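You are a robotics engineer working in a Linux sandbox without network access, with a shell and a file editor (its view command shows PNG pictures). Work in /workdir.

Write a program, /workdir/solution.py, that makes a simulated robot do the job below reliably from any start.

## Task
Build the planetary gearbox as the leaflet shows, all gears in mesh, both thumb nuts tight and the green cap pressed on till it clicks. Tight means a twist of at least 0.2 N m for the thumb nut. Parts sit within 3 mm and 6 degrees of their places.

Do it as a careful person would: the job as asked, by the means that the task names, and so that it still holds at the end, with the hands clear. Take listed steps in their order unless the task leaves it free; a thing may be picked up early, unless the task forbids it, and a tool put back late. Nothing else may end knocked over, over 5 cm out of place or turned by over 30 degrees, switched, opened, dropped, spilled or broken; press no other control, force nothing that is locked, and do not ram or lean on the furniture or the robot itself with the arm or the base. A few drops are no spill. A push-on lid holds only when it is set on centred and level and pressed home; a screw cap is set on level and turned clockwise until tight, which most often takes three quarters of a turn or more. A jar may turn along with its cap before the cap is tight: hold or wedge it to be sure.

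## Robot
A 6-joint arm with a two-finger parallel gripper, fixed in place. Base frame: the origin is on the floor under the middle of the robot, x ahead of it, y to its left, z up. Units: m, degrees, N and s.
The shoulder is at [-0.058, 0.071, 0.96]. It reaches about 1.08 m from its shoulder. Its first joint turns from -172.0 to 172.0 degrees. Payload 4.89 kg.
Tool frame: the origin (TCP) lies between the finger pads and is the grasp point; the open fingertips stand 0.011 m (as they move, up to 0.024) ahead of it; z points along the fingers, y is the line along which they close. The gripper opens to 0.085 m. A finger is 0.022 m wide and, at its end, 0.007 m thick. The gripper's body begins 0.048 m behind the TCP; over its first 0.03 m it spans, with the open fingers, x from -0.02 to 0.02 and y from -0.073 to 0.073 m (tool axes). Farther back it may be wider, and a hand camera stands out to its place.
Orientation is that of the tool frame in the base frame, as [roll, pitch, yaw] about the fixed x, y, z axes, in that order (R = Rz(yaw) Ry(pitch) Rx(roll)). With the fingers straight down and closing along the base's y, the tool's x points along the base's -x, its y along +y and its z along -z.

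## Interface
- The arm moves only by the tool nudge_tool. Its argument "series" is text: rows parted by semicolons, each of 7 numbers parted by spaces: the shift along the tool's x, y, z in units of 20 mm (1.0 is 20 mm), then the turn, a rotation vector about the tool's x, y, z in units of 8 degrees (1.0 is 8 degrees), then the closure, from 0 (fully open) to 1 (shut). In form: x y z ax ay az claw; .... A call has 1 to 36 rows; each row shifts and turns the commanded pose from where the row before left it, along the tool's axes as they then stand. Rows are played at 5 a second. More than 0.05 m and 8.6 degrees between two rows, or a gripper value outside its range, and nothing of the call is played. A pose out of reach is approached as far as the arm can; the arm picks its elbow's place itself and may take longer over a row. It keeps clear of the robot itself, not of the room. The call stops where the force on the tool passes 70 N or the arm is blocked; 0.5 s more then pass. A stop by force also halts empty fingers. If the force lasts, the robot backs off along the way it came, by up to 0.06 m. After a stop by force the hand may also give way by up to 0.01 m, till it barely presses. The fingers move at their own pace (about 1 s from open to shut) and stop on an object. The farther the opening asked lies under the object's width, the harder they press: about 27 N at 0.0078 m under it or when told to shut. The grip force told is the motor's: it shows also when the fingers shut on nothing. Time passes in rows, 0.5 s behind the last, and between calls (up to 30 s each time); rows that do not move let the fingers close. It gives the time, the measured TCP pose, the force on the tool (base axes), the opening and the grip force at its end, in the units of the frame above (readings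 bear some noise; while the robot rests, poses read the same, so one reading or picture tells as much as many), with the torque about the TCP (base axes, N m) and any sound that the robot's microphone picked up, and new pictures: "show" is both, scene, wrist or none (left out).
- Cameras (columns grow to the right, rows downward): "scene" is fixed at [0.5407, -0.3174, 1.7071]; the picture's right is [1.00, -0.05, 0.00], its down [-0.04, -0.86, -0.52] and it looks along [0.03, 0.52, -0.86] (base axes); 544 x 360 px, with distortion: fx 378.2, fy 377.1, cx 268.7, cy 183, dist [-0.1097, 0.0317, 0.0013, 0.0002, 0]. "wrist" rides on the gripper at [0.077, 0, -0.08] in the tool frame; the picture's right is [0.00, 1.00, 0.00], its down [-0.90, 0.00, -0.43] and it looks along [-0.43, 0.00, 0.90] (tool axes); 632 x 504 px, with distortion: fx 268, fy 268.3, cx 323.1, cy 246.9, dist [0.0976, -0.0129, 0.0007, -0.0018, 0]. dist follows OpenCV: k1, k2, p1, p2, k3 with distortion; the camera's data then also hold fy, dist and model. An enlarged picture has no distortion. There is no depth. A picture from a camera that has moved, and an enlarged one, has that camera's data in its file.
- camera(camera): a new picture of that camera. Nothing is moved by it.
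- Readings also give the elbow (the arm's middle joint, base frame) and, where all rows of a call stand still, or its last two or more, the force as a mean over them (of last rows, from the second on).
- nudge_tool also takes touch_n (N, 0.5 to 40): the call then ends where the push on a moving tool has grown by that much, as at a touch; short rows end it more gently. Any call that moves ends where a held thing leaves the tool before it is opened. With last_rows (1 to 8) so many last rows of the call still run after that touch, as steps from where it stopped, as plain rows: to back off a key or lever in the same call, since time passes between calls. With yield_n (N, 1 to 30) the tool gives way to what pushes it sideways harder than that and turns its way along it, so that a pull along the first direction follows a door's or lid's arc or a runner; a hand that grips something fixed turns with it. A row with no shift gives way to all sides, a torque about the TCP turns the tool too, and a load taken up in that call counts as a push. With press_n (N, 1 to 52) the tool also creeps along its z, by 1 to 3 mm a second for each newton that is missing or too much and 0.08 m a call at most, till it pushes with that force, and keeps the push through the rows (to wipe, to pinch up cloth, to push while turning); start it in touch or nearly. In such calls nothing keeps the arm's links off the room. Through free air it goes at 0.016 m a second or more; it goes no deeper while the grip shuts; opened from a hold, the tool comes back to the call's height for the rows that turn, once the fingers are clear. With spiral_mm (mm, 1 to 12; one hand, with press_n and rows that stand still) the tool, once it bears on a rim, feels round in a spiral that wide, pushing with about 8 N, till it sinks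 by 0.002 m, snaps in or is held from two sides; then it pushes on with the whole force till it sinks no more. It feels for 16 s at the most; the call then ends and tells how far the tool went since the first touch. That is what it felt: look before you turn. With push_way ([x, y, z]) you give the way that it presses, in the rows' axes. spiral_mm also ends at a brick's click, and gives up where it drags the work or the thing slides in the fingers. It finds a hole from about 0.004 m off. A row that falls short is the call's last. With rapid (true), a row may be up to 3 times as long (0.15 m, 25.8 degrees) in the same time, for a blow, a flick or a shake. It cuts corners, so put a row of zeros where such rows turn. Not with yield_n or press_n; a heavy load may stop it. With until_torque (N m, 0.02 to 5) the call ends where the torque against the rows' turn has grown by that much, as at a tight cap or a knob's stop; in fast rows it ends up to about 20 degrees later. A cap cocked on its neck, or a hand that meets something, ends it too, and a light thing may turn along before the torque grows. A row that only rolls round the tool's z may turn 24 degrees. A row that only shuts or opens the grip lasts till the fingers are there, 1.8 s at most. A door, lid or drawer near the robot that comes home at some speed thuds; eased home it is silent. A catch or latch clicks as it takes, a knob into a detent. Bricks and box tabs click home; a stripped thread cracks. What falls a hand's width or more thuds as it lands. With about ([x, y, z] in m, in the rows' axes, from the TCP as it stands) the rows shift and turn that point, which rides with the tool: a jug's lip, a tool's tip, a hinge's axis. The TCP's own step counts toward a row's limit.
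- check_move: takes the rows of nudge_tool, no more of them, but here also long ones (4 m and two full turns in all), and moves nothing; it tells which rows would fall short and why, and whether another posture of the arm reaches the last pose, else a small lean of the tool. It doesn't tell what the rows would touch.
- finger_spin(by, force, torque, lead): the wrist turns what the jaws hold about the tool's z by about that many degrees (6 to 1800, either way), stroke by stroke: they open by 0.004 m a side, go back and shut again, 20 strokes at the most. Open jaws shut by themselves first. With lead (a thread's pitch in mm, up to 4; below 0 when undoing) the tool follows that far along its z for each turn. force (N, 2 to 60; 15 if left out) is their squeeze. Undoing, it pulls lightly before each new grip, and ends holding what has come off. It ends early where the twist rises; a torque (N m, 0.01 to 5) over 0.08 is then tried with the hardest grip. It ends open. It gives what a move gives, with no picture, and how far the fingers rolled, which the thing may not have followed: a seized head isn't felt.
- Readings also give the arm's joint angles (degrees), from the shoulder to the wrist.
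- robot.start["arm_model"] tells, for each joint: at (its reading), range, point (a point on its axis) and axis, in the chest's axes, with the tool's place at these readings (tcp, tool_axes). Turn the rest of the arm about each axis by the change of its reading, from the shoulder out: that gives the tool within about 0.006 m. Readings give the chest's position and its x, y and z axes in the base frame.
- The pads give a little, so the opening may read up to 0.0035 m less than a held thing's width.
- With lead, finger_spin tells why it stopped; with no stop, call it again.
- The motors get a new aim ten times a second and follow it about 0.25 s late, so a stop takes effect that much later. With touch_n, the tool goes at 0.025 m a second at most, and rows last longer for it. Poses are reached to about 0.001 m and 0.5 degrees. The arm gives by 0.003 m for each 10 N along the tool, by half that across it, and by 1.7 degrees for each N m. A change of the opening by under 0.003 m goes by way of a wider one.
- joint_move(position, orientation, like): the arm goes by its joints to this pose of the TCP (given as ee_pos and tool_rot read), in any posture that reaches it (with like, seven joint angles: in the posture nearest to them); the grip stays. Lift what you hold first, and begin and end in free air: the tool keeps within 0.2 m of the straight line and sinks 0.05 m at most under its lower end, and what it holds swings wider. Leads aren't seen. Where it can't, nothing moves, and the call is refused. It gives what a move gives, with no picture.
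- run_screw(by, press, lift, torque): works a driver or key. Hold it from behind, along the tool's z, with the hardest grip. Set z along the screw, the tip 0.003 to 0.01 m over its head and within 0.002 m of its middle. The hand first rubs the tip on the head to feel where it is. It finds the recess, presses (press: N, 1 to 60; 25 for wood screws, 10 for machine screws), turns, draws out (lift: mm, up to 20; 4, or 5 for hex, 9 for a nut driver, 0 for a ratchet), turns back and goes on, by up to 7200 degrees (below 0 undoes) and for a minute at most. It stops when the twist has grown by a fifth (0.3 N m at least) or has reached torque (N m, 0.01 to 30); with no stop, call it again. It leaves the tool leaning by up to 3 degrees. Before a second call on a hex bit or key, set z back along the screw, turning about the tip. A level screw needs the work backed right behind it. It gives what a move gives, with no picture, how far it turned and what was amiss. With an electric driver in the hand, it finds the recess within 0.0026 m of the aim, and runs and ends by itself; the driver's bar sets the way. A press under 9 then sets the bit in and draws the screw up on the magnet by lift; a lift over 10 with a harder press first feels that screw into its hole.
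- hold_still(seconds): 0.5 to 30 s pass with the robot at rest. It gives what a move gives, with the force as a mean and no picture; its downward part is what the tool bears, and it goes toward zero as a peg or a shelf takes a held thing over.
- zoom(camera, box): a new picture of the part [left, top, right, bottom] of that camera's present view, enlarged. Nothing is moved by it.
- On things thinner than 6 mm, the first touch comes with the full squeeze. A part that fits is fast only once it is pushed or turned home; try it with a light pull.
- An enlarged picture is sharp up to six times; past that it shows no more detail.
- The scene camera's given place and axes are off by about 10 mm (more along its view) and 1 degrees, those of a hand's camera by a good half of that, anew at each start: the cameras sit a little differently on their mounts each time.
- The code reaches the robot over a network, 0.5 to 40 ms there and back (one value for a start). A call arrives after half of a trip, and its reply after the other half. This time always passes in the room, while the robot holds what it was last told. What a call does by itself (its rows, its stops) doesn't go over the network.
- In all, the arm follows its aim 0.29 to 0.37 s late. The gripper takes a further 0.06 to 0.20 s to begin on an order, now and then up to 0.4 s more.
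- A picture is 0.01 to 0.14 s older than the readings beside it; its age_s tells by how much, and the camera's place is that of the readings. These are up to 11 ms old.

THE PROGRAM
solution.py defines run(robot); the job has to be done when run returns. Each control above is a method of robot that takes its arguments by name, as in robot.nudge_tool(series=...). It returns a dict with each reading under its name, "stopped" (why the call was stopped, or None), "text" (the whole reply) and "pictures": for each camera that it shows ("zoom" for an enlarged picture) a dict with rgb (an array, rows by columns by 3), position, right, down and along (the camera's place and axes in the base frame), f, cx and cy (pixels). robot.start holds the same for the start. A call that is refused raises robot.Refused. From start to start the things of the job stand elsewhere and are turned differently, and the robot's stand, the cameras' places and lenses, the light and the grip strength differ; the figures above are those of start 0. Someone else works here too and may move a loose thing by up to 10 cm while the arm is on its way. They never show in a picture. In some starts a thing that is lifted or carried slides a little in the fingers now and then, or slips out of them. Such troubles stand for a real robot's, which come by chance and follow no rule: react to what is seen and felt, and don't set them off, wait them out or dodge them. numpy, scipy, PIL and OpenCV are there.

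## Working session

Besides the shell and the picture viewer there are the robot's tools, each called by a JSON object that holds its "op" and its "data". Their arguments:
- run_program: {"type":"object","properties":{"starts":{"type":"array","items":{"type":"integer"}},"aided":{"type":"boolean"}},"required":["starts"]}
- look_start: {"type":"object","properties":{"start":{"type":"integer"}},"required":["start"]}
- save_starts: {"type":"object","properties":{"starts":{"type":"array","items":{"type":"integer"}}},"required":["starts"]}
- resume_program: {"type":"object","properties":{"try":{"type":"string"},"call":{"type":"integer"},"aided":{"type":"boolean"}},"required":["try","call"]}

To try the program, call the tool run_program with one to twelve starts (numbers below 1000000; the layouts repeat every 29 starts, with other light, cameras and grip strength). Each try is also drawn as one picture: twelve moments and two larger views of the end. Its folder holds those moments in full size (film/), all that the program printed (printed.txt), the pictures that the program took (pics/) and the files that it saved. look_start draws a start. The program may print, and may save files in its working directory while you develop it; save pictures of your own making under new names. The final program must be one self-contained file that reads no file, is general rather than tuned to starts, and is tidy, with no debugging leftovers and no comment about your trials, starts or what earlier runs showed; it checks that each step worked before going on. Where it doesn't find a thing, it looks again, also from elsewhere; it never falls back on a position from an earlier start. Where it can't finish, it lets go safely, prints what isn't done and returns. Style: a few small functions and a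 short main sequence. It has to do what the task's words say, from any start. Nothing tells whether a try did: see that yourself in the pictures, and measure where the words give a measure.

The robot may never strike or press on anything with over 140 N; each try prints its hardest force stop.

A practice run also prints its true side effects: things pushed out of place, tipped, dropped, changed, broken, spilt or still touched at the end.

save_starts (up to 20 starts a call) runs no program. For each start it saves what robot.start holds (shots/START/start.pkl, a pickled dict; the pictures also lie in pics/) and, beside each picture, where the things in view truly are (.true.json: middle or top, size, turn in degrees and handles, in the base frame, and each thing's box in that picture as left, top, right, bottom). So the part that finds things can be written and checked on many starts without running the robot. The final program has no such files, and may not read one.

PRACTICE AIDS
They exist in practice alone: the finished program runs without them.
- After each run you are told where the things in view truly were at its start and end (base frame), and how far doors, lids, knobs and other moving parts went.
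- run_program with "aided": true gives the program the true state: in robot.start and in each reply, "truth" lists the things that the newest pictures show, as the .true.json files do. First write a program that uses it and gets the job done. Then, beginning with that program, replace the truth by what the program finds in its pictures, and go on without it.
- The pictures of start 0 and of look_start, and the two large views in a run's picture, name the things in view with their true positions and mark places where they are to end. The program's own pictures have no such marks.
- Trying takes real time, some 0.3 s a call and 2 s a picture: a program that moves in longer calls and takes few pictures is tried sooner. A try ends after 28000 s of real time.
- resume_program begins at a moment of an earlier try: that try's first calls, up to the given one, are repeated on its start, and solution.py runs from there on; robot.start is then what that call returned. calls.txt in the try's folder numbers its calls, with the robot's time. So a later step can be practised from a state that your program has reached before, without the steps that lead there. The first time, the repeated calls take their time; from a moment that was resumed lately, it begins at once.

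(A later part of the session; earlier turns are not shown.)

```bash
cd /workdir && cat src/g_bench.py src/h_take.py
```

```text
# ---------------------------------------------------------------- the bench

CLEAR_OF_ALL, CLEAR_OF_SHAFT = 360.0, 104.0


class Part:
    """A part with its pose, how sure that is (1 once examined), its pose in the hand and the grasps that failed."""

    def __init__(self, name, T, support=1.0):
        self.name, self.shape, self.pose, self.support = name, SHAPES[name], T, support
        self.hold, self.misses = None, []

    def middle(self):
        return apply(self.pose, self.shape.middle)

    def cloud(self):
        return apply(self.pose, self.shape.cloud)


class Bench:
    """What is known of the table: the leaflet, the base, the parts and where there is bare room."""

    def __init__(self, robot):
        self.arm, self.table = Arm(robot), 740.0
        self.leaflet, self.foot = np.zeros((0, 3)), None
        self.base, self.held, self.loose, self.fitted = None, None, [], []
        self.mistaken, self.spots = [], []

    def gearbox(self):
        return [self.base, *self.fitted] if self.base else []

    def likely(self):
        """The loose parts that were seen best, of each kind no more than are left to fit."""
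        ranked = sorted(self.loose, key=lambda part: -part.support)
        left = Counter(step[0] for step in STEPS[len(self.fitted):])
        return sum(([part for part in ranked if part.name == name][:left[name]] for name in left), [])

    def obstacles(self, but, point, within=350):
        parts = [part for part in self.gearbox() + self.likely() if part is not but]
        points = np.vstack([self.leaflet] + [part.cloud() for part in parts])
        return points[np.linalg.norm(points - point, axis=1) < within]

    def places_under(self, point):
        """Where something may rest at this point: on the table, or at any height of the gearbox if that is there."""
        cloud = np.vstack([part.cloud() for part in self.gearbox()])
        top = cloud[np.hypot(*(cloud - point).T[:2]) < 20, 2].max(initial=self.table)
        return np.array([[*point[:2], z] for z in np.arange(self.table + 2, top + 3, 10)])

    def load(self, hand):
        """Points of whatever is held, with the hand at this pose."""
        return apply(hand @ self.held.hold, self.held.shape.cloud) if self.held else hand[None, :3, 3]

    def go(self, goal, height=CLEAR_OF_SHAFT):
        """Up, across and down to the goal, as much higher as the leaflet asks for."""
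        arm = self.arm
        for lift in np.linspace(height, CLEAR_OF_ALL, 9):
            start, end = (pose(z=max(0, self.table + lift - self.load(hand)[:, 2].min())) @ hand
                          for hand in (arm.aim, goal))
            up, across, down = ([within_reach(hand) for hand in between(*ends, 35)]
                                for ends in ((arm.aim, start), (start, end), (end, goal)))
            if all(min(clearance(hand, arm.opening, self.leaflet), gap_between(self.load(hand), self.leaflet)) > 12
                   for hand in across):
                break
        stopped = arm.move(*up, *across, *down, step=45, rest=2)
        if stopped:
            raise Trouble(stopped)

    def overlook(self, point, margin):
        self.go(at_height(facing(point, CLEAR_OF_ALL), self.table + CLEAR_OF_ALL), CLEAR_OF_ALL)
        return self.arm.look(point, margin)

    def set_leaflet(self, views):
        self.foot, width = standing_sheet(stereo_points(*views), self.table, self.base.pose[:3, 3])
        along, up = np.mgrid[-width / 2:width / 2:12, 0:310:12].reshape(2, -1)
        self.leaflet = apply(self.foot, np.c_[along, 0 * up, up])


def find_base(bench):
    """Looks for the base, first where the scene camera points and then round about."""
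    picture = bench.arm.robot.start["pictures"]["scene"]
    scene = View(picture, picture_pose(picture))
    for shift in [(0, 0), *disc(150, sides=5), *disc(320, sides=8)]:
        view = bench.overlook(scene.on_level(scene.centre, bench.table) + [*shift, 0], 220)
        T, support = max(sightings(view, "base", bench.table), key=lambda fit: fit[1], default=(None, 0))
        if support > 0.55:
            return Part("base", T)
    raise Trouble("the base is nowhere in sight")


def calibrate(bench):
    """Finds the base, the leaflet, the table's height and how the camera really sits on the hand."""
    arm = bench.arm
    bench.base = find_base(bench)
    centre = bench.base.pose[:3, 3]
    above = at_height(facing(centre, CLEAR_OF_ALL), bench.table + CLEAR_OF_ALL)
    pair = []
    for side in (-35, 35):
        bench.go(above @ pose(0, side))
        pair.append(arm.look(centre, 1000))
    bench.set_leaflet(pair)
    views, upright = [], pose(*centre, yaw_of(above))
    for lean_x, lean_y, yaw, distance in (
            (0, 5, 0, 360), (0, 5, -90, 330), (0, 20, -130, 140), (28, 10, -60, 140), (-28, 0, -30, 140),
            (0, -25, 0, 130), (0, 0, 0, 115), (0, 22, 0, 130), (28, 0, 30, 140), (-28, 10, 60, 140),
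            (0, 20, 130, 140), (0, 5, 90, 330)):
        hand = upright @ screw([0, 0, 0, lean_x, lean_y, 0]) @ pose(yaw=yaw) @ pose(-30, 0, distance)
        if reachable(hand) and clearance(hand, arm.opening, bench.leaflet) > 35:
            bench.go(hand)
            views.append(arm.look(apply(bench.base.pose, bench.base.shape.corners), 15))
    mount, T, supports = true_mount(views, arm.mount, bench.base.pose)
    log("calibration", unscrew(inv(arm.mount) @ mount), unscrew(T), np.array(supports))
    if len(views) < 4 or min(supports) < 0.35:
        raise Trouble("the pictures of the base do not agree")
    for view in pair:
        view.camera = view.camera @ inv(arm.mount) @ mount
    arm.mount, bench.base.pose, bench.table = mount, T, T[2, 3]
    bench.set_leaflet(pair)


def look_at(bench, part, margin):
    """A picture of the part that knows what else is in the way."""
    arm, near = bench.arm, bench.gearbox()
    if bench.held:
        bench.held.pose = arm.hand @ bench.held.hold
        near.append(bench.held)
    others = [(other.shape, other.pose) for other in near if other is not part and apart(other.pose, part.pose) < 200]
    return arm.look(apply(part.pose, part.shape.corners), margin, others)


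def rise(part, T):
    """How much higher than thought the part stands at this pose, where that is most."""
    return (apply(T, part.shape.corners) - apply(part.pose, part.shape.corners))[:, 2].max()


def ways_to_lie(bench, part):
    """A picture of where the part is thought to be, and fits to it of each way that the part can rest there."""
    shape, places = part.shape, bench.places_under(part.middle())
    part.pose = pose(*places.mean(0), yaw_of(part.pose))
    view = look_at(bench, part, 22 + 2 * len(places))
    return view, [search(view, shape, resting_poses(shape, tilt, side, place), 16, LYING if tilt else STANDING)
                  for place in places for tilt, side in [(0, 0), *RESTS[part.name]]]


def possible(bench, view, part, T):
    """Whether the picture could show the part at this pose: in its colour, in the open, and sunk into nothing."""
    core = apply(T, part.shape.core)
    sunk = sum(other.shape.holds(apply(inv(other.pose), core)).mean() for other in bench.gearbox())
    shown = len(view.outline(part.shape, T)[0]) / len(part.shape.seen_edges((inv(T) @ view.camera)[:3, 3]))
    return sunk < 0.15 and core[:, 2].min() > bench.table - 9 and shown > 0.5 and looks_like(view, part.name, T)


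def likeliest(bench, views, part, fits):
    """The fits that are possible, the best first."""
    fits = [fit for fit in fits if possible(bench, views[0], part, fit[0])]
    return sorted(fits, key=lambda fit: -evidence(views, part.shape, fit[0])) or [(part.pose, 0.0)]


def note_part(bench, view, new):
    """Adds a loose part to those known, unless it is doubtful, printed, fitted, a known mistake or known better."""
    if not convincing(new.name, new.support) or not reachable(facing(new.middle(), 125, 40)):
        return
    eye = view.camera[:3, 3]
    others = np.vstack([bench.leaflet[bench.leaflet[:, 2] > bench.table + 18], bench.base.middle()]
                       + [part.middle() for part in bench.fitted]
                       + [part.middle() for part in bench.mistaken if part.name == new.name])
    explained = np.linalg.norm(np.cross(others - eye, unit(new.middle() - eye)), axis=1).min() < 10
    rivals = [part for part in bench.loose if part.name == new.name and apart(part.pose, new.pose) < 18]
    if not explained and all(new.support > part.support for part in rivals):
        bench.loose = [part for part in bench.loose if part not in rivals] + [new]


def look_round(bench, point, missing=None):
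    """Notes the upright parts round a point, and the missing part however it lies."""
    view = bench.overlook(point, 200)
    for name in GRIPS:
        for T, support in sightings(view, name, bench.table + 2):
            note_part(bench, view, Part(name, T, support))
    for T in patches(view, missing, bench.table + 2) if missing else []:
        part = Part(missing, T)
        close, fits = ways_to_lie(bench, part)
        part.pose, part.support = likeliest(bench, [close], part, fits)[0]
        log("  patch", missing, part.pose[:3, 3], tilt_of(part.pose), part.support)
        note_part(bench, view, part)
    return view


def survey(bench, missing=None, shift=(0, 0)):
    """Looks over the table in front of the leaflet."""
    foot = pose(*bench.foot[:3, 3], yaw_of(bench.foot))
    foot = foot @ pose((inv(foot) @ bench.base.pose)[0, 3]) @ pose(*shift)
    tiles = (140, 120), (420, 120), (420, 360), (140, 360), (-140, 360), (-420, 360), (-420, 120), (-140, 120)
    return [look_round(bench, apply(foot, [along, -out, 0]), missing) for along, out in tiles]


def bare_spots(bench, views):
    """Places among the parts where one may be set down, the plainest and handiest first."""
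    among = cv2.convexHull(np.float32([part.pose[:2, 3] for part in bench.loose]))
    area = np.vstack([np.c_[disc(radius, sides=72), np.zeros(72)] for radius in range(5, 56, 5)])
    spots = []
    for view in views:
        for pixel in np.mgrid[0.2:0.81:0.06, 0.2:0.81:0.06].reshape(2, -1).T * view.size:
            spot = view.on_level(pixel, bench.table)
            if cv2.pointPolygonTest(among, spot[:2], True) > 10 and posture(pose(*spot)).stretch < 0.9:
                spots.append((view.clutter(spot + area) + apart(pose(*spot), bench.base.pose) / 150, spot))
    return [spot for _, spot in sorted(spots, key=lambda item: item[0])]


# ---------------------------------------------------------------- taking and leaving parts

LEANS = -48, 34


def best_in_both(bench, views, part, guesses):
    fits = [refine(views, part.shape, refine(views, part.shape, T, FREE, 4)[0], FREE) for T in guesses]
    log(" twice", *[f"{tilt_of(f[0]):.0f}:{f[1]:.2f}" for f in fits])
    return likeliest(bench, views, part, fits)[0]


def examine(bench, part):
    """Measures how a loose part lies; returns the pictures of it, or none if it is not there."""
    shape = part.shape
    bench.go(facing(bench.places_under(part.middle()).mean(0), 125, 40))
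    view, fits = ways_to_lie(bench, part)
    views, fits = [view], likeliest(bench, [view], part, fits)
    T, support = fits[0]
    log("examine", part.name, part.middle(), *[f"{tilt_of(f[0]):.0f}:{f[1]:.2f}/{evidence(views, shape, f[0]):.0f}" for f in fits[:4]])
    if support > 0.25 and (tilt_of(T) > 1 or support < 0.68 or T[2, 3] > bench.table + 8):
        part.pose = T
        bench.go(bench.arm.aim @ pose(20, 70))
        views.append(look_at(bench, part, 24))
        T, support = best_in_both(bench, views, part, [guess for guess, _ in fits[:6]])
        if support < 0.68:
            T, support = best_in_both(bench, views, part, sum((tipped(shape, guess) for guess, _ in fits[:3]), [T]))
    overlay(views[-1], [(shape, T)], "loc " + part.name)
    if not convincing(part.name, support - 0.05):
        return []
    if part.name in ON_POSTS and tilt_of(T) > 100:
        T = T @ screw([0, 0, shape.height, 180, 0, 0])
    part.pose, part.support = T, 1.0
    bench.loose = [other for other in bench.loose if other is part or gap_between([other.middle()], part.cloud()) > 7]
    return views


def locate(bench, name):
    """The handiest loose part of this kind with pictures of it; looks farther and farther if it has gone."""
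    shifts = [(0, 0), (140, 120), (-140, -100)]
    while True:
        known = [part for part in bench.likely() if part.name == name]
        if known:
            part = min(known, key=lambda part: (part.support < 1, apart(part.pose, bench.base.pose)))
            views = examine(bench, part)
            if views:
                return part, views
            bench.loose.remove(part)
            bench.mistaken.append(part)
            look_round(bench, part.middle(), name)
        elif shifts:
            bench.mistaken = []
            survey(bench, name, shifts.pop(0))
        else:
            raise Hopeless(f"no {name} is to be found")
        log(" known", name, *[f"{p.support:.2f}{p.pose[:3,3].round().astype(int)}" for p in bench.loose if p.name == name])


def grips_on(part):
    """Hand poses on the part as it lies, each with the width there and what speaks against it."""
    for grip, width, dislike in GRIPS[part.name]:
        for lean in range(-180, 180, 6):
            aimed = grip @ pose(z=3.5) @ leaning(lean)
            hand = part.pose @ aimed
            if tilt_of(hand) < 52 and abs(hand[2, 1]) < 0.35:
                missed = sum(np.exp(-np.linalg.norm(np.cross(hand[:3, 1], miss[:3, 1])) * 3 - apart(hand, miss) / 20)
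                             for miss in part.misses)
                cost = (dislike + tilt_of(hand) + 1.2 * abs(lean) + 3 * abs(lean - np.clip(lean, *LEANS))
                        + 100 * abs(hand[2, 1]) + 100 * missed + abs(posture(hand).roll) / 20)
                for aside in (0, -4, 4, -8, 8):
                    for depth in (3.5, 7, 1.5):
                        yield aimed @ pose(aside, 0, -depth), width, cost + 3 * abs(aside) + 4 * abs(depth - 3.5)


def placings(seat, hold, opening, obstacles):
    """The hand's poses that have a part, held like this, on its seat, each with the room round the hand."""
    for yaw in np.arange(0, 360, seat.period):
        hand = seat.pose @ pose(yaw=yaw) @ inv(hold)
        if tilt_of(hand) < 15 and reachable(hand):
            room = min(clearance(pose(z=z) @ hand, opening, obstacles) for z in (2, 20, 40, 80))
            if room > 1.5:
                yield hand, room


def choose_grip(bench, part, view, seat):
    """The best hand pose on the part that has room and is in reach, and the part's width there."""
    obstacles, round_seat = bench.obstacles(part, part.middle()), bench.obstacles(part, seat.pose[:3, 3])
    floor = max(bench.table, apply(part.pose, part.shape.corners)[:, 2].min())
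    choices = []
    for held, width, cost in sorted(grips_on(part), key=lambda grip: grip[2]):
        hand, opening = part.pose @ held, width + 10
        if choices and cost > min(choice[0] for choice in choices):
            break
        if (lowest_point(hand, opening) > floor + 1 and reachable(hand) and reachable(pose(z=20) @ hand)
                and clearance(held, width + 2, part.shape.cloud) > 0
                and all(clearance(hand @ pose(z=z), opening, obstacles) > 3 for z in (0, 25, 50))):
            detour = 0 if any(placings(seat, inv(held), width + 8, round_seat)) else 60
            choices.append((cost + detour + 2 * underfoot(view, hand, opening, floor), held, width))
    if not choices:
        raise Trouble(f"there is no room to take hold of the {part.name}")
    log(" grips", len(choices), np.array([c[0] for c in choices[:14]]).round())
    return min(choices, key=lambda choice: choice[0])[1:]


def underfoot(view, hand, opening, floor):
    """How uneven the surface looks where the open fingertips would come close to it."""
    if lowest_point(hand, opening) > floor + 10:
        return 0.0
    tip = np.mgrid[-12:12.1:1.0, opening / 2 - 1:opening / 2 + 9:1.0, 0:1].reshape(3, -1).T
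    return max(view.clutter(apply(hand, tip * [1, side, 1])) for side in (1, -1))


def crossing(first, second, part):
    """The part's pose, slid along the first line of sight to where the second picture has it."""
    seen = apply(search(second, part.shape, [part.pose], 5, FLAT)[0], part.shape.middle)
    rays = np.c_[part.middle() - first.camera[:3, 3], seen - second.camera[:3, 3]]
    return pose(*rays[:, 0] * np.clip(np.linalg.lstsq(rays, seen - part.middle(), rcond=None)[0][0], -0.02, 0.02)) @ part.pose


def untilted(T, upright, shape, slack):
    """The pose without its tilt against the upright one, if that lifts the shape's rim by less than the slack."""
    axis = np.cross(T[:3, 2], upright[:3, 2])
    if T[:3, 2] @ upright[:3, 2] < 0 or np.linalg.norm(axis) * shape.radius > slack:
        return T
    return nudged(T @ pose(*shape.middle), [0, 0, 0, *np.degrees(axis)]) @ pose(*-shape.middle)


def pick(bench, part, views, seat):
    arm = bench.arm
    held, width = choose_grip(bench, part, views[0], seat)
    before = held @ pose(z=apply(inv(held), part.shape.corners)[:, 2].max() + 10)
    arm.opening = width + 10
    bench.go(part.pose @ before)
    close = look_at(bench, part, 6)
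    T, _ = refine([*views, close], part.shape, crossing(views[0], close, part), FREE if len(views) > 1 else STANDING)
    log(" second look", unscrew(inv(part.pose) @ T), close.support(part.shape, T), "grip", unscrew(held), "tilt", tilt_of(T @ held), "z", T[2, 3] - bench.table)
    if close.support(part.shape, T) < 0.4:
        overlay(close, [(part.shape, T)], "gone " + part.name)
        raise Trouble(f"the {part.name} is no longer where it was")
    part.pose = T = untilted(T, np.eye(4), part.shape, 0.9)
    part.misses.append(T @ held)
    arm.settle(T @ before)
    arm.creep(T @ held, [0], 5)
    if (inv(T @ held) @ arm.hand)[2, 3] < 2:
        arm.set_fingers(width - (6.5 if part.name == "ring" else 4.5))  # a hard squeeze could shoot it out
    log(" gripped", arm.width, arm.reply["grip_force"], arm.reply["ft_force"], "err", unscrew(inv(T @ held) @ arm.hand))
    if abs(arm.width - width) > 3:
        arm.set_fingers(width + 10)
        arm.move(T @ before, step=10)
        raise Trouble(f"the fingers did not get hold of the {part.name}")
    part.hold = inv(arm.hand) @ T
    part.hold[1, 3] = inv(held)[1, 3]
    bench.held = part
    if len(bench.places_under(part.middle())) > 1:
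        draw_out(bench)
    part.misses, bench.mistaken = [], []


def draw_out(bench):
    """Lifts the held part off the gearbox, but leaves it there if the gearbox comes up with it."""
    arm, base, start = bench.arm, bench.base, bench.arm.aim
    for hand in between(start, pose(z=bench.table + CLEAR_OF_SHAFT - bench.load(start)[:, 2].min()) @ start, 12):
        stopped = arm.move(hand, step=6, touch_n=12)
        T, support = refine([look_at(bench, base, 8)], base.shape, base.pose, FREE, 6)
        log(" drawing", arm.hand[2, 3] - start[2, 3], rise(base, T), support, arm.reply["ft_force"])
        if not arm.empty() and (stopped or support < 0.3 or rise(base, T) > 3):
            arm.move(start, step=5, touch_n=8)
            release(bench)
            raise Trouble("the part is stuck")


def measure_hold(bench):
    """Sees how the held part really sits between the fingers."""
    part, shape = bench.held, bench.held.shape
    view = look_at(bench, part, 8)
    guesses = [part.pose @ pose(yaw=yaw) for yaw in range(-15, 16, 5)]
    T, support = search(view, shape, guesses, 6, FREE)
    if part.name == "nut":  # its bevelled rim tells little about its distance
        level = search(view, shape, guesses, 6, FLAT)[0]
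        T = level if apart(level, part.pose) < 1.5 else T
    if support < 0.6:
        slid = [bench.arm.hand @ leaning(lean) @ pose(z=z) @ part.hold for lean in range(-40, 41, 8) for z in (0, -6)]
        T, support = max((T, support), search(view, shape, slid, 12, FREE), key=lambda fit: fit[1])
    log("  hold", (inv(bench.arm.hand) @ T - part.hold)[:3, 3], unscrew(inv(part.pose) @ T)[3:], support, bench.arm.width)
    overlay(view, [(shape, T)], "hold " + part.name)
    if support < 0.45:
        raise Trouble(f"the {part.name} does not sit well between the fingers")
    part.pose = untilted(T, part.pose, shape, 0.6)
    part.hold = inv(bench.arm.hand) @ part.pose


def release(bench):
    """Opens the fingers and draws them clear."""
    arm = bench.arm
    bench.held.pose, bench.held = arm.hand @ bench.held.hold, None
    arm.set_fingers(arm.width + 8)
    arm.move(arm.aim @ pose(z=14), step=7)


def room_to_leave(bench, part):
    """The hand's pose that stands the held part on a bare spot, as nearly upright as it can."""
    obstacles, opening = bench.obstacles(part, bench.base.middle(), 1000), bench.arm.width + 8
    lean = np.clip(np.degrees(np.arctan2(-part.hold[0, 2], part.hold[2, 2])), *LEANS)
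    for spot in bench.spots:
        for roll in (0, 90, -90, 45, -45, 135, -135):
            hand = rolled(spot, roll) @ leaning(lean)
            low = min(lowest_point(hand, opening), bench.load(hand)[:, 2].min())
            hand = pose(*spot[:2] - bench.load(hand)[:, :2].mean(0), bench.table - low) @ hand
            if (reachable(hand) and reachable(pose(z=30) @ hand) and clearance(hand, opening, obstacles) > 12
                    and gap_between(bench.load(hand), obstacles) > 25):
                return hand
    raise Hopeless(f"there is no room to set the {part.name} down")


def free_hand(bench):
    """Sets down what is still held, or notes where it was lost."""
    arm, part = bench.arm, bench.held
    if part and arm.empty():
        part.pose, bench.held = arm.hand @ part.hold, None
        log(" LOST", part.name, part.pose[:3, 3])
    elif part:
        hand = room_to_leave(bench, part)
        bench.go(pose(z=30) @ hand)
        arm.creep(pose(z=-1) @ hand, [0, 4], 3)
        log(" set down", unscrew(hand), "short", arm.hand[2, 3] - hand[2, 3], "tilt", tilt_of(hand @ part.hold))
        release(bench)
```

```bash
cd /workdir && cat src/i_fit.py src/j_main.py
```

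```text
# ---------------------------------------------------------------- fitting parts

SHAFT_TOP, POST_TOP = 91.0, 69.3
NUT_TORQUE = 0.3

# A part's pose when fitted, the turn after which it fits again, and how high over it the part enters its guide.
Seat = namedtuple("Seat", "pose period entry")


def seat_for(bench, name, direction, height):
    """The seat of the next part, turned so that it meshes with what is already there."""
    last = {part.name: part for part in bench.fitted}
    frame = bench.base.pose @ pose(z=height)

    def turn_of(part):
        return yaw_of(inv(frame) @ part.pose)

    if name in ("short spacer", "long spacer", "nut"):
        return Seat(frame @ pose(yaw=direction) @ pose(70), 15, POST_TOP - height)
    if name == "ring":
        return Seat(frame, 180, POST_TOP - height)
    if name == "planet":
        pin = turn_of(last["carrier"]) + direction
        return Seat(frame @ pose(yaw=pin) @ pose(30, yaw=15 - 3 * pin), 30, 20.3)
    if name == "sun":
        wishes = np.array([2 * turn_of(last["carrier"]) - turn_of(planet) + 15 for planet in bench.fitted[-3:]])
        return Seat(frame @ pose(yaw=wishes[0] + wrap(wishes - wishes[0], 30).mean()), 30, SHAFT_TOP - height)
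    if name == "cap":
        return Seat(frame, 15, SHAFT_TOP - height)
    return Seat(frame @ pose(yaw=turn_of(last["sun"]) if "sun" in last else 0), 60, 8)


def choose_placing(bench, seat):
    """The hand's pose that has the held part on its seat and leaves the hand most room."""
    arm, part = bench.arm, bench.held
    handy = 130 if part.name == "nut" else 0

    def cost(placing):
        roll = posture(placing[0]).roll
        return abs(roll - handy) / 30 + abs(roll - posture(arm.aim).roll) / 60 - min(placing[1], 10)

    choices = list(placings(seat, part.hold, arm.width + 8, bench.obstacles(part, seat.pose[:3, 3])))
    if not choices:
        raise Trouble(f"the {part.name} has to be taken hold of anew")
    return min(choices, key=cost)[0]


def shift_gearbox(bench, T):
    moved = T @ inv(bench.base.pose)
    for part in bench.gearbox():
        part.pose = moved @ part.pose


def track_base(bench):
    """Measures the base anew, from higher up if it is no longer where it was."""
    base = bench.base
    T, support = search(look_at(bench, base, 8), base.shape, [base.pose], 6, FLAT)
    log("  base", unscrew(inv(base.pose) @ T), support)
    if support < 0.4:
        turned = [base.pose @ pose(yaw=yaw) for yaw in range(-60, 61, 2)]
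        shift_gearbox(bench, search(bench.overlook(base.middle(), 220), base.shape, turned, 130, FLAT)[0])
        bench.go(facing(base.pose[:3, 3], 140, 30))
        T, support = search(look_at(bench, base, 15), base.shape, [base.pose], 12, FLAT)
        log("  BASE AGAIN", unscrew(T), support)
        if support < 0.4:
            raise Trouble("the base is not to be seen")
    shift_gearbox(bench, T)


def line_up(bench, step):
    """Brings the held part just over its guide; returns its seat and the hand's pose for it."""
    arm, base = bench.arm, bench.base
    goal = choose_placing(bench, seat_for(bench, *step))
    bench.go(pose(z=bench.table + CLEAR_OF_SHAFT - bench.load(goal)[:, 2].min()) @ goal)
    measure_hold(bench)
    seen = look_at(bench, base, 8).support(base.shape, base.pose)
    log("  base there", seen)
    if seen < 0.3:
        track_base(bench)
    seat = seat_for(bench, *step)
    goal = choose_placing(bench, seat)
    entry = pose(z=seat.entry + 2.5) @ goal
    if not arm.move(at_height(entry, arm.aim[2, 3]), entry, step=5, touch_n=4):
        arm.settle(entry)
    log(" entry err", unscrew(inv(entry) @ arm.hand), arm.reply["ft_force"], "roll", posture(goal).roll)
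    return seat, goal


def thread_on(arm, part, seat, goal):
    """Feels for the post and pushes the part down it; returns whether it went home, or a ring well onto its posts."""
    for _ in range(3):
        arm.press([arm.aim] * 3, 7, spiral_mm=2)
        log(" pressed", unscrew(inv(goal) @ arm.hand), arm.reply["ft_force"], arm.reply["wrist_torque"], arm.width)
        if arm.hand[2, 3] - goal[2, 3] < (seat.entry - 12 if part.name == "ring" else 1.5) or arm.empty():
            return True
    return False


def lower_home(arm, part, seat, goal):
    """Lowers the part and rocks it into mesh where it catches; returns whether it went home."""
    arm.creep(goal, [seat.entry, 10, 3], 6)
    log(" lowered", unscrew(inv(goal) @ arm.hand), arm.reply["ft_force"], arm.width)
    for _ in range(3):
        if not LEFT_PROUD.get(part.name, 1.5) < arm.hand[2, 3] - goal[2, 3] < max(11, seat.entry - 4) or arm.empty():
            break
        lying = arm.aim @ part.hold
        arm.press([lying @ pose(yaw=yaw) @ inv(part.hold) for yaw in 12 * np.sin(np.linspace(0, 2 * np.pi, 25))], 4)
        log(" pressed", unscrew(inv(goal) @ arm.hand), arm.reply["ft_force"], arm.reply["wrist_torque"], arm.width)
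    return arm.hand[2, 3] - goal[2, 3] < LEFT_PROUD.get(part.name, 1.5) or arm.empty()


def insert(bench, step):
    """Puts the held part on its seat and lets go of it; returns its pose there."""
    arm, part = bench.arm, bench.held
    for _ in range(3):
        seat, goal = line_up(bench, step)
        arm.set_fingers(0)
        log(" firmed", arm.width, *firmed(bench))
        home = (thread_on if part.name in ON_POSTS else lower_home)(arm, part, seat, goal)
        if not home:
            measure_hold(bench)
        if home or part.pose[2, 3] < seat.pose[2, 3] + 1.5:
            if part.name == "nut" and not arm.empty():
                start_thread(arm, part)
            release(bench)
            return seat.pose @ pose(yaw=yaw_of(inv(seat.pose) @ part.pose))
        draw_out(bench)
    raise Trouble(f"the {part.name} does not go home")


def level_ring(bench, ring):
    """Pushes the ring's ears down by turns if it has wedged between the posts or caught on one."""
    arm, top = bench.arm, at_height(bench.base.pose, ring.pose[2, 3] + ring.shape.height)
    for ear in 3 * sorted([top @ pose(70), top @ pose(-70)], key=lambda ear: -apart(ear, arm.hand)):
        bench.go(at_height(arm.aim, bench.table + 130))
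        if sits(bench, ring):
            return
        hand = min(ear, ear @ pose(yaw=180), key=lambda hand: abs(posture(hand).roll))
        arm.opening = 11
        bench.go(at_height(hand, bench.table + POST_TOP + 16))
        arm.settle(arm.aim)
        arm.creep(hand, [0], 10)
        log(" EAR", unscrew(inv(hand) @ arm.hand), arm.reply["ft_force"])
        if arm.hand[2, 3] > bench.table + POST_TOP + 8:
            arm.press([arm.aim] * 3, 7, spiral_mm=4)
        if arm.hand[2, 3] > bench.table + POST_TOP + 8:
            return


def start_thread(arm, nut):
    """Turns the nut onto its post under a light push."""
    lying = arm.aim @ nut.hold
    arm.press([lying @ pose(yaw=-yaw) @ inv(nut.hold) for yaw in np.arange(0, min(200, posture(arm.aim).roll + 155), 8)], 4)
    log(" started", unscrew(inv(lying) @ arm.hand @ nut.hold), arm.reply["ft_force"], arm.reply["wrist_torque"])


def free_rolls(bench, point, opening):
    """The range of the wrist's roll, round the present one, in which the hand keeps off the leaflet."""
    ends = []
    for step in (-5, 5):
        roll = posture(bench.arm.hand).roll
        while abs(roll + step) < 158 and clearance(rolled(point, roll + step), opening, bench.leaflet) > 12:
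            roll += step
        ends.append(roll)
    return ends


def tighten(bench, nut):
    """Runs the nut down its post with a light grip, stroke by stroke, then twists it tight."""
    arm, width = bench.arm, GRIPS["nut"][0][1]
    axis = apply(nut.pose, [0, 0, 6])
    arm.settle(rolled(axis, posture(arm.hand).roll))
    end, start = free_rolls(bench, axis, width + 8)
    for _ in range(int(2400 / max(start - end, 100))):
        arm.opening = width + 8
        arm.roll_to(start)
        arm.opening = width - 5
        stopped = arm.roll_to(end, until_torque=0.11)
        log(" stroke", posture(arm.hand).roll, arm.hand[:3, 3] - axis, arm.width, arm.reply["grip_force"], arm.reply["ft_force"], arm.reply["wrist_torque"])
        if arm.width < width - 4:
            raise Trouble("the nut is no longer between the fingers")
        if stopped:
            break
    for _ in range(4):
        stopped = arm.note(arm.robot.finger_spin(by=900, force=20, torque=NUT_TORQUE, lead=1.0))
        log(" spin", arm.reply["fingers rolled"], stopped)
        if stopped:
            break
    arm.opening = arm.width
    arm.settle(rolled(axis + [0, 0, 20], posture(arm.hand).roll))
    if "torque asked" not in str(stopped):
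        raise Trouble("the nut does not tighten")


def press_cap(bench, cap):
    """Pushes the cap on with the shut fingertips till it clicks."""
    arm = bench.arm
    top = pose(*cap.pose[:3, 3], yaw_of(arm.hand)) @ pose(z=cap.shape.height)
    arm.move(pose(z=8) @ top)
    arm.set_fingers(0)
    arm.creep(pose(z=-1) @ top, [0, 4], 3)
    for force in (15, 28, 42):
        if "snap" in arm.heard or "click" in arm.heard:
            break
        arm.press([arm.aim] * 8, force)
        log(" cap", force, arm.heard, unscrew(inv(top) @ arm.hand), arm.reply["ft_force"])
    arm.settle(pose(z=15) @ top)
    if "snap" not in arm.heard and "click" not in arm.heard:
        raise Trouble("the cap did not click")


def sits(bench, part):
    """Whether the part is seen on its seat; its turn there is noted."""
    view = look_at(bench, part, 5)
    guesses = turns(part.shape, part.pose) if part.name == "nut" else [part.pose @ pose(yaw=yaw) for yaw in (0, -5, 5)]
    T, support = search(view, part.shape, guesses, 3, FREE)
    off = inv(part.pose) @ T
    log("  seen", part.name, unscrew(off), support)
    overlay(view, [(part.shape, T)], "seen " + part.name)
    if support < 0.45 or np.linalg.norm(off[:3, 3]) > 4.5 or tilt_of(off) > 6 or rise(part, T) > 3.5:
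        return False
    part.pose = part.pose @ pose(yaw=yaw_of(off))
    return True


def confirm(bench, part):
    """Checks the newly fitted part, from a second side if need be, and measures the gearbox anew."""
    for hand in (at_height(bench.arm.aim, bench.table + 130), facing(part.pose[:3, 3], 110, 30)):
        bench.go(hand)
        bench.fitted.append(part)
        track_base(bench)
        if sits(bench, part):
            bench.loose.remove(part)
            if part.name in ("ring", "planet"):
                sits(bench, [other for other in bench.fitted if other.name == "carrier"][-1])
            return
        bench.fitted.remove(part)
    raise Trouble(f"the {part.name} is not on its seat")


# ---------------------------------------------------------------- the job

FASTENINGS = {"ring": level_ring, "nut": tighten, "cap": press_cap}


def get_bearings(bench):
    calibrate(bench)
    bench.spots = bare_spots(bench, survey(bench))


def fit(bench, step):
    """Fetches one part, fits it and checks it."""
    name = step[0]
    free_hand(bench)
    part, views = locate(bench, name)
    pick(bench, part, views, seat_for(bench, *step))
    bench.arm.heard = ""
    part.pose = insert(bench, step)
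    if name in FASTENINGS:
        FASTENINGS[name](bench, part)
    confirm(bench, part)


def keep_trying(action, bench, *details):
    """Does the action, starting it over after each mishap."""
    for _ in range(10):
        try:
            return action(bench, *details)
        except (Trouble, bench.arm.robot.Refused) as trouble:
            print(f"Trying again: {trouble}")
            log("TROUBLE", trouble)
    raise Hopeless("a step keeps failing")


def withdraw(bench):
    """Leaves the hand empty, open and well clear of the gearbox."""
    try:
        free_hand(bench)
        bench.go(at_height(bench.arm.aim, bench.table + 250))
        bench.arm.set_fingers(FULL_OPENING)
    except (Trouble, Hopeless, bench.arm.robot.Refused) as trouble:
        print(f"The hand could not be drawn clear: {trouble}")


def run(robot):
    bench = Bench(robot)
    try:
        keep_trying(get_bearings, bench)
        for step in STEPS:
            keep_trying(fit, bench, step)
        print("The gearbox is built.")
    except Hopeless as trouble:
        print(f"Stopped: {trouble}. Not fitted: {', '.join(step[0] for step in STEPS[len(bench.fitted):])}.")
    withdraw(bench)
```

```bash
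cd /workdir && cat x/dbg.py x/e6.py x/x8.py x/ed.py x/vw.py lg.sh; ls runs | tail -30; ls x
```

```text
import pickle as _pk, time as _tm, os as _os, glob as _gl
np.set_printoptions(precision=2,suppress=True,linewidth=200)
cv2.setNumThreads(1)
_S={'arm':None,'t0':_tm.time(),'n':0}
def log(*a):
    t=_S['arm'].reply['time_s'] if _S['arm'] else 0
    with open('log.txt','a') as f: print(f"[{t:6.1f} c{_S['n']}]",*[round(float(x),2) if isinstance(x,(float,np.floating)) else x for x in a],file=f)
class _Rob:
    def __init__(s,r): s._r=r; s.start=r.start; s.Refused=r.Refused
    def __getattr__(s,k):
        f=getattr(s._r,k)
        def g(**kw):
            _S['n']+=1; t0=_tm.time(); r=f(**kw)
            key=k+''.join('+'+o for o in kw if o in('touch_n','press_n','spiral_mm')); e=_S.setdefault('T',{}).setdefault(key,[0,0,0]); e[0]+=1; e[1]+=_tm.time()-t0
            if 'time_s' in r: e[2]+=r['time_s']-_S.get('ts',s.start['time_s']); _S['ts']=r['time_s']
            if k=='zoom':
                z=dict(r['pictures']['zoom']); z['rgb']=cv2.imencode('.jpg',z['rgb'],[1,97,cv2.IMWRITE_JPEG_SAMPLING_FACTOR,cv2.IMWRITE_JPEG_SAMPLING_FACTOR_444])[1]; a=_S['arm']
                with open('views.pkl','ab') as fo: _pk.dump(dict(n=_S['n'],pic=z,hand=a.hand,mount=a.mount,width=a.width,truth=r.get('truth')),fo)
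            if r.get('truth'): _S['truth']=r['truth']
            if r.get('stopped') or r.get('heard'): log('  !',k,(r.get('stopped') or '').split('; the comm')[0],r.get('heard'),r.get('ft_force'))
            return r
        return g
def overlay(view,items,tag):
    im=view.rgb[:,:,::-1].copy()
    for shape,T in items:
        for p in view.outline(shape,T)[1]: cv2.circle(im,tuple(int(round(v*4)) for v in p),3,(255,0,255),-1,cv2.LINE_AA,2)
    cv2.putText(im,f"{_S['n']} {tag}",(5,20),0,0.6,(0,255,255),2)
    cv2.imwrite(f"o{_S['n']:04d}_{tag.replace(' ','_')}.jpg",im)

def times(): log('times',{k:[round(x) for x in v] for k,v in _S.pop('T',{}).items()},'cpu',_tm.process_time())
def firmed(bench):
    p=bench.held; v=look_at(bench,p,8); T,s=refine([v],p.shape,p.pose,FLAT)
    return (inv(bench.arm.hand)@T-p.hold)[:3,3], unscrew(inv(p.pose)@T)[5], s




import traceback as _tb
def _save(bench,k):
    a=bench.arm; r=a.robot; a.robot=None
    def enc(p): return None if p is None else (p.name,p.pose,p.support)
    st=dict(k=k,n=_S['n'],mount=a.mount,lens=a.lens,aim=a.aim,opening=a.opening,table=bench.table,leaflet=bench.leaflet,foot=bench.foot,spots=bench.spots,
        base=bench.base.pose,loose=[enc(p) for p in bench.loose],fitted=[enc(p) for p in bench.fitted])
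    a.robot=r
    _pk.dump(st,open(f'state{k}.pkl','wb')); log('=== step',k,STEPS[k] if k<20 else '', 'real',_tm.time()-_S['t0'],'cpu',_tm.process_time())
def run(robot):
    robot=_Rob(robot); k0=0
    try:
        if robot.start['time_s']>1:
            st=min((_pk.load(open(f,'rb')) for f in _gl.glob(RESUME)),key=lambda s:np.linalg.norm((s['aim']@inv(HAND_IN_TOOL))[:3,3]-1000*np.array(robot.start['ee_pos']))); robot.start.setdefault('pictures',{})['wrist']=st['lens']
            bench=Bench(robot); a=_S['arm']=bench.arm; a.mount,a.aim,a.opening=st['mount'],st['aim'],st['opening']
            bench.table,bench.leaflet,bench.foot=st['table'],st['leaflet'],st['foot']; bench.base=Part('base',st['base']); bench.spots=st.get('spots',[])
            bench.loose=[Part(*p) for p in st['loose']]; bench.fitted=[Part(*p) for p in st['fitted']]; k0=st['k']; _S['n']=st['n']
        else:
            bench=Bench(robot); _S['arm']=bench.arm
            keep_trying(get_bearings,bench)
            for n in GRIPS: log(n,*[f"{p.support:.2f}{p.pose[:3,3].round().astype(int)}" for p in sorted(bench.loose,key=lambda p:-p.support) if p.name==n])
            log('spots',len(bench.spots),np.array(bench.spots[:4])[:,:2].round().tolist())
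        if 'prepare' in globals(): k0=prepare(bench,k0)
        for k in range(k0,UPTO+1):
            bench.arm.play([bench.arm.aim]); _save(bench,k)
            if k<UPTO: keep_trying(fit,bench,STEPS[k])
        if 'experiment' in globals(): experiment(bench)
        print('done')
    except Exception as e:
        log('FAILED',_tb.format_exc()); print('FAILED',repr(e))
    withdraw(bench); times()
_plain_line_up=line_up
def prepare(bench,k):
    rng=np.random.default_rng(int(abs(bench.arm.lens['cx'])*1000)+SEED)
    _S['rng']=rng; kinds=rng.permutation(len(GRIPS))[:NDROPS]
    _S['drops']={int(rng.choice([i for i,s in enumerate(STEPS) if s[0]==list(GRIPS)[j]])) for j in kinds}; log('drops',sorted(_S['drops']))
    return k
def line_up(bench,step):
    k=len(bench.fitted); a=bench.arm; rng=_S['rng']
    if k in _S['drops']:
        _S['drops'].remove(k)
        up=pose(z=bench.table+CLEAR_OF_SHAFT-bench.load(a.aim)[:,2].min())@a.aim
        way=(bench.base.pose[:3,3]-up[:3,3])*[1,1,0]
        for _ in range(50):
            h=pose(*way*rng.uniform(0,0.9))@up@pose(z=8)@screw([0,0,0,rng.uniform(-25,25),rng.uniform(-35,35),0])
            if reachable(h) and clearance(h,40,bench.obstacles(bench.held,h[:3,3]))>15 and gap_between(bench.load(h),bench.obstacles(bench.held,h[:3,3]))>10: break
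        else: h=up
        bench.go(h); o=a.opening; a.set_fingers(a.width+16); a.set_fingers(o)
        log('######## DROPPED',step[0],a.hand[:3,3],apart(a.hand,bench.base.pose))
        raise Trouble('dropped')
    return _plain_line_up(bench,step)
def sub(f,a,b):
    f='/workdir/src/'+f if not f.startswith('/') else f
    s=open(f).read(); assert s.count(a)==1,(f,s.count(a),a); open(f,'w').write(s.replace(a,b))
def fn(f,name,new):
    f='/workdir/src/'+f; s=open(f).read(); a=s.index('\ndef '+name+'(')+1; b=s.index('\n\n\n',a)
    open(f,'w').write(s[:a]+new.strip('\n')+s[b:] if new else s[:a]+s[b+3:])
import glob,pickle,sys,time,json
for f in sorted(glob.glob('/workdir/src/[a-z]_*.py')): exec(open(f).read())
np.set_printoptions(precision=2,suppress=True,linewidth=200)
def views(run):
    out={}
    with open(f'/workdir/runs/{run}/views.pkl','rb') as f:
        while True:
            try: d=pickle.load(f)
            except EOFError: return out
            d['pic']['rgb']=cv2.imdecode(d['pic']['rgb'],1); out[d['n']]=d
def log(*a): print(*a)
def overlay(*a): pass
class _A: pass
def load_bench(path):
    st=pickle.load(open(path,'rb')); b=Bench.__new__(Bench); b.arm=Arm.__new__(Arm)
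    b.table,b.leaflet,b.foot=st['table'],st['leaflet'],st['foot']; b.base=Part('base',st['base']); b.spots=st.get('spots',[])
    b.loose=[Part(*p) for p in st['loose']]; b.fitted=[Part(*p) for p in st['fitted']]; b.held=None; b.mistaken=[]
    return b
def mkview(b,d,but=None):
    b.arm.hand,b.arm.width=d['hand'],d['width']
    return View(d['pic'],d['hand']@d['mount'],[(p.shape,p.pose) for p in b.gearbox() if p is not but]+b.arm.fingers())
def draw(view,items,name):
    im=view.rgb[:,:,::-1].copy()
    for shape,T in items:
        for p in view.outline(shape,T)[1]: cv2.circle(im,tuple(int(round(v*4)) for v in p),3,(255,0,255),-1,cv2.LINE_AA,2)
    cv2.imwrite(name,im)
#!/bin/bash
d=runs/$1; [ -d "$d" -a -n "$1" ] || d=$(ls -d runs/$1* | tail -1)
sed 's/np.float64//g;s/np.int64//g;s/  */ /g;s/\[ /[/g;s/ \]/]/g;s/nudge_tool/nt/g;s/stopped in row/row/;s/the force on the tool changed by as much as was asked/touch/;s/it sank and bears again, or is held from two sides/sank/' $d/log.txt
021_start8
021_start9
022_start10
023_start10
024_start10
025_start14
026_start14
027_start0
027_start1
027_start10
027_start14
027_start16
027_start17
027_start18
027_start19
027_start2
027_start3
027_start4
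027_start7
028_start14
029_start11
029_start12
029_start13
029_start17
029_start3
029_start4
029_start5
029_start6
029_start8
029_start9
basefit.py
cal0.npy
cal0.py
dbg.py
det0.py
det1.pkl
det1.py
det1b.py
det2.pkl
det2.py
dims.py
e1.py
e2.py
e3.py
e4.py
e5.py
e6.py
ed.py
holds.py
lib0.py
mock.py
mock2.py
nutdim.py
rect.py
rests.py
spots.pkl
src_v1
src_v2
src_v3
stats.py
t1.py
t2.py
t3.py
t4.py
vw.py
x1.py
x2.py
x3.py
x4.py
x5.py
x6.py
x7.py
x8.py
```

View /workdir/start0/pics/000_scene.png

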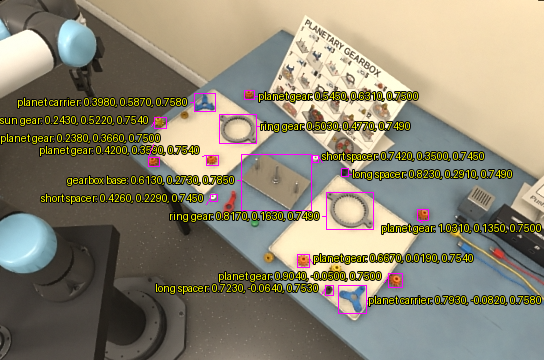

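```bash
cd /workdir && for s in 11 17; do ./lg.sh 029_start$s | grep -n -B6 -A3 "meet" | head -50 | cut -c1-260; echo ------; done
```

```text
257-[875.9 c438] patch ring [279.35 16.91 741.47] 0.0 0.19
258-[891.0 c441] patch ring [617.15 258.26 761.68] 0.0 0.14
259-[891.0 c442] patch ring [520.57 431.71 742.08] 0.0 0.0
260-[891.0 c443] patch ring [461.32 61.69 742.82] 0.0 0.12
261-[891.0 c444] patch ring [294.85 284.8 740.38] 0.0 0.1
262-[891.0 c445] patch ring [134.38 237.58 742.] 0.0 0.22
263:[905.4 c446] TROUBLE row 10 (row 10: the arm would meet the robot's body; short by 0.031 m and 6.0 degrees)
264-[911.2 c449] patch ring [675.88 235.94 750.61] 0.0 0.17
265-[911.2 c450] patch ring [593.58 80.78 742.08] 0.0 0.0
266-[911.2 c451] patch ring [555.2 333.37 747.08] 0.0 0.0
--
312-[1140.8 c531] patch ring [689.09 -124.79 741.91] 0.0 0.12
313-[1148.1 c534] patch ring [665.53 -169.21 742.08] 0.0 0.0
314-[1148.1 c535] patch ring [620.69 258.47 770.39] 0.0 0.17
315-[1148.1 c536] patch ring [411.6 262.83 742.52] 0.0 0.13
316-[1162.3 c539] patch ring [295.28 285.69 740.18] 0.0 0.1
317-[1162.3 c540] patch ring [134.45 238.75 742.07] 0.0 0.24
318:[1170.5 c541] TROUBLE row 10 (row 10: the arm would meet the robot's body; short by 0.027 m and 6.0 degrees)
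319-[1176.3 c544] patch ring [676.71 237.38 742.95] 0.0 0.19
320-[1176.3 c545] patch ring [592.75 80.15 742.08] 0.0 0.0
321-[1176.3 c546] patch ring [568.75 354.81 751.66] 0.0 0.26
--
366-[1408.3 c627] patch ring [411.37 262.78 742.23] 0.0 0.13
367-[1408.3 c628] patch ring [282.81 45.03 742.29] 0.0 0.19
368-[1423.7 c631] patch ring [597.39 279.02 772.22] 0.0 0.11
369-[1423.7 c632] patch ring [521.3 430.9 742.08] 0.0 0.0
370-[1423.7 c633] patch ring [294.67 283.83 741.44] 0.0 0.1
371-[1423.7 c634] patch ring [135.5 238.79 742.03] 0.0 0.24
372:[1437.8 c635] TROUBLE row 10 (row 10: the arm would meet the robot's body; short by 0.025 m and 5.0 degrees)
373-[1443.6 c638] patch ring [676.78 237.63 742.74] 0.0 0.18
374-[1443.6 c639] patch ring [593.68 81.45 742.08] 0.0 0.0
375-[1443.6 c640] patch ring [555.47 333.8 747.08] 0.0 0.0
--
425-[1707.6 c728] patch ring [467.07 537.42 742.08] 0.0 0.0
426-[1707.6 c729] patch ring [519.16 430.82 742.08] 0.0 0.0
427-[1707.6 c730] patch ring [597.11 277.56 772.05] 0.0 0.1
428-[1707.6 c731] patch ring [461.08 61.39 742.55] 0.0 0.13
429-[1707.6 c732] patch ring [295.13 285.54 740.12] 0.0 0.11
430-[1707.6 c733] patch ring [134.1 235.46 742.34] 0.0 0.22
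431:[1721.9 c734] TROUBLE row 10 (row 10: the arm would meet the robot's body; short by 0.03 m and 6.0 degrees)
432-[1727.7 c737] patch ring [820.92 193.51 741.64] 0.0 0.09
433-[1727.7 c738] patch ring [676.74 237.36 741.03] 0.0 0.19
434-[1727.7 c739] patch ring [556.2 333.4 747.08] 0.0 0.0
--
481-[1986.3 c822] patch ring [660.8 -165.5 742.08] 0.0 0.0
482-[1986.3 c823] patch ring [627.76 259.61 741.8] 0.0 0.13
483-[1986.3 c824] patch ring [411.76 262.74 742.26] 0.0 0.11
484-[1999.5 c827] patch ring [587.5 274.27 742.39] 0.0 0.12
485-[1999.5 c828] patch ring [295.26 286.95 741.26] 0.0 0.1
486-[1999.5 c829] patch ring [134.69 237.52 742.32] 0.0 0.23
------
234-[793.1 c412] patch ring [283.11 38.01 742.27] 0.0 0.24
235-[806.9 c415] patch ring [628.68 190.43 742.86] 0.0 0.09
236-[806.9 c416] patch ring [532.29 267.45 774.25] 0.0 0.26
237-[806.9 c417] patch ring [536.73 32.76 740.26] 0.0 0.12
238-[806.9 c418] patch ring [127.34 441.26 741.97] 0.0 0.13
239-[806.9 c419] patch ring [92.11 217.11 743.04] 0.0 0.27
240:[828.4 c420] TROUBLE row 8 (row 8: the arm would meet the robot's body; short by 0.031 m and 6.0 degrees)
241-[834.2 c423] patch ring [711.67 189.98 741.86] 0.0 0.08
242-[834.2 c424] patch ring [477.24 280.14 746.86] 0.0 0.0
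243-[861.5 c431] patch ring [465.43 256.08 781.55] 0.0 0.29
--
291-[1040.5 c509] patch ring [612.17 237.56 742.] 0.0 0.16
292-[1040.5 c510] patch ring [449.88 276.61 750.93] 0.0 0.32
293-[1040.5 c511] patch ring [262.93 20.85 741.67] 0.0 0.27
294-[1057.5 c514] patch ring [505.96 247.43 748.95] 0.0 0.24
295-[1057.5 c515] patch ring [127.18 440.17 741.7] 0.0 0.14
296-[1057.5 c516] patch ring [93.29 218. 742.81] 0.0 0.27
297:[1074.1 c517] TROUBLE row 8 (row 8: the arm would meet the robot's body; short by 0.022 m and 4.0 degrees)
298-[1079.8 c520] patch ring [823.26 132.29 741.53] 0.0 0.11
299-[1079.8 c521] patch ring [486.73 298.4 756.86] 0.0 0.0
300-[1108.3 c528] patch ring [428.2 263.62 741.89] 0.0 0.18
--
349-[1279.8 c607] patch ring [599.86 229.18 741.77] 0.0 0.16
350-[1279.8 c608] patch ring [465.13 263.85 752.52] 0.0 0.19
351-[1279.8 c609] patch ring [263.92 21.99 741.65] 0.0 0.26
352-[1295.7 c612] patch ring [505.9 246.12 753.35] 0.0 0.24
353-[1295.7 c613] patch ring [127.59 441.27 742.67] 0.0 0.13
354-[1295.7 c614] patch ring [94.19 215.71 742.8] 0.0 0.26
355:[1308.7 c615] TROUBLE row 8 (row 8: the arm would meet the robot's body; short by 0.036 m and 7.0 degrees)
356-[1314.2 c618] patch ring [795.35 168.3 741.29] 0.0 0.11
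357-[1314.2 c619] patch ring [482.19 283.46 756.86] 0.0 0.0
358-[1314.2 c620] patch ring [515.06 228.24 781.85] 0.0 0.41
--
408-[1518.8 c706] patch ring [465.13 263.49 752.46] 0.0 0.2
409-[1518.8 c707] patch ring [284.85 37.08 742.43] 0.0 0.24
410-[1533.5 c710] patch ring [627.23 190.29 742.03] 0.0 0.1
411-[1533.5 c711] patch ring [532.87 267.38 773.9] 0.0 0.26
412-[1533.5 c712] patch ring [125.82 440.01 741.33] 0.0 0.13
413-[1533.5 c713] patch ring [91.24 218.22 742.86] 0.0 0.27
414:[1554.7 c714] TROUBLE row 8 (row 8: the arm would meet the robot's body; short by 0.026 m and 5.0 degrees)
415-[1560.4 c717] patch ring [821.26 133.59 741.41] 0.0 0.11
416-[1560.4 c718] patch ring [480.66 283.37 756.86] 0.0 0.0
417-[1560.4 c719] patch ring [530.91 -23.82 741.96] 0.0 0.15
--
465-[1763.4 c803] patch ring [496.5 -371.22 742.93] 0.0 0.14
466-[1763.4 c804] patch ring [450.62 274.67 750.7] 0.0 0.24
467-[1763.4 c805] patch ring [263.45 21.4 741.84] 0.0 0.28
468-[1775.8 c808] patch ring [518.59 246.56 737.77] 0.0 0.25
469-[1775.8 c809] patch ring [125.94 440.46 741.04] 0.0 0.12
470-[1775.8 c810] patch ring [93.4 217.59 743.31] 0.0 0.26
------
```

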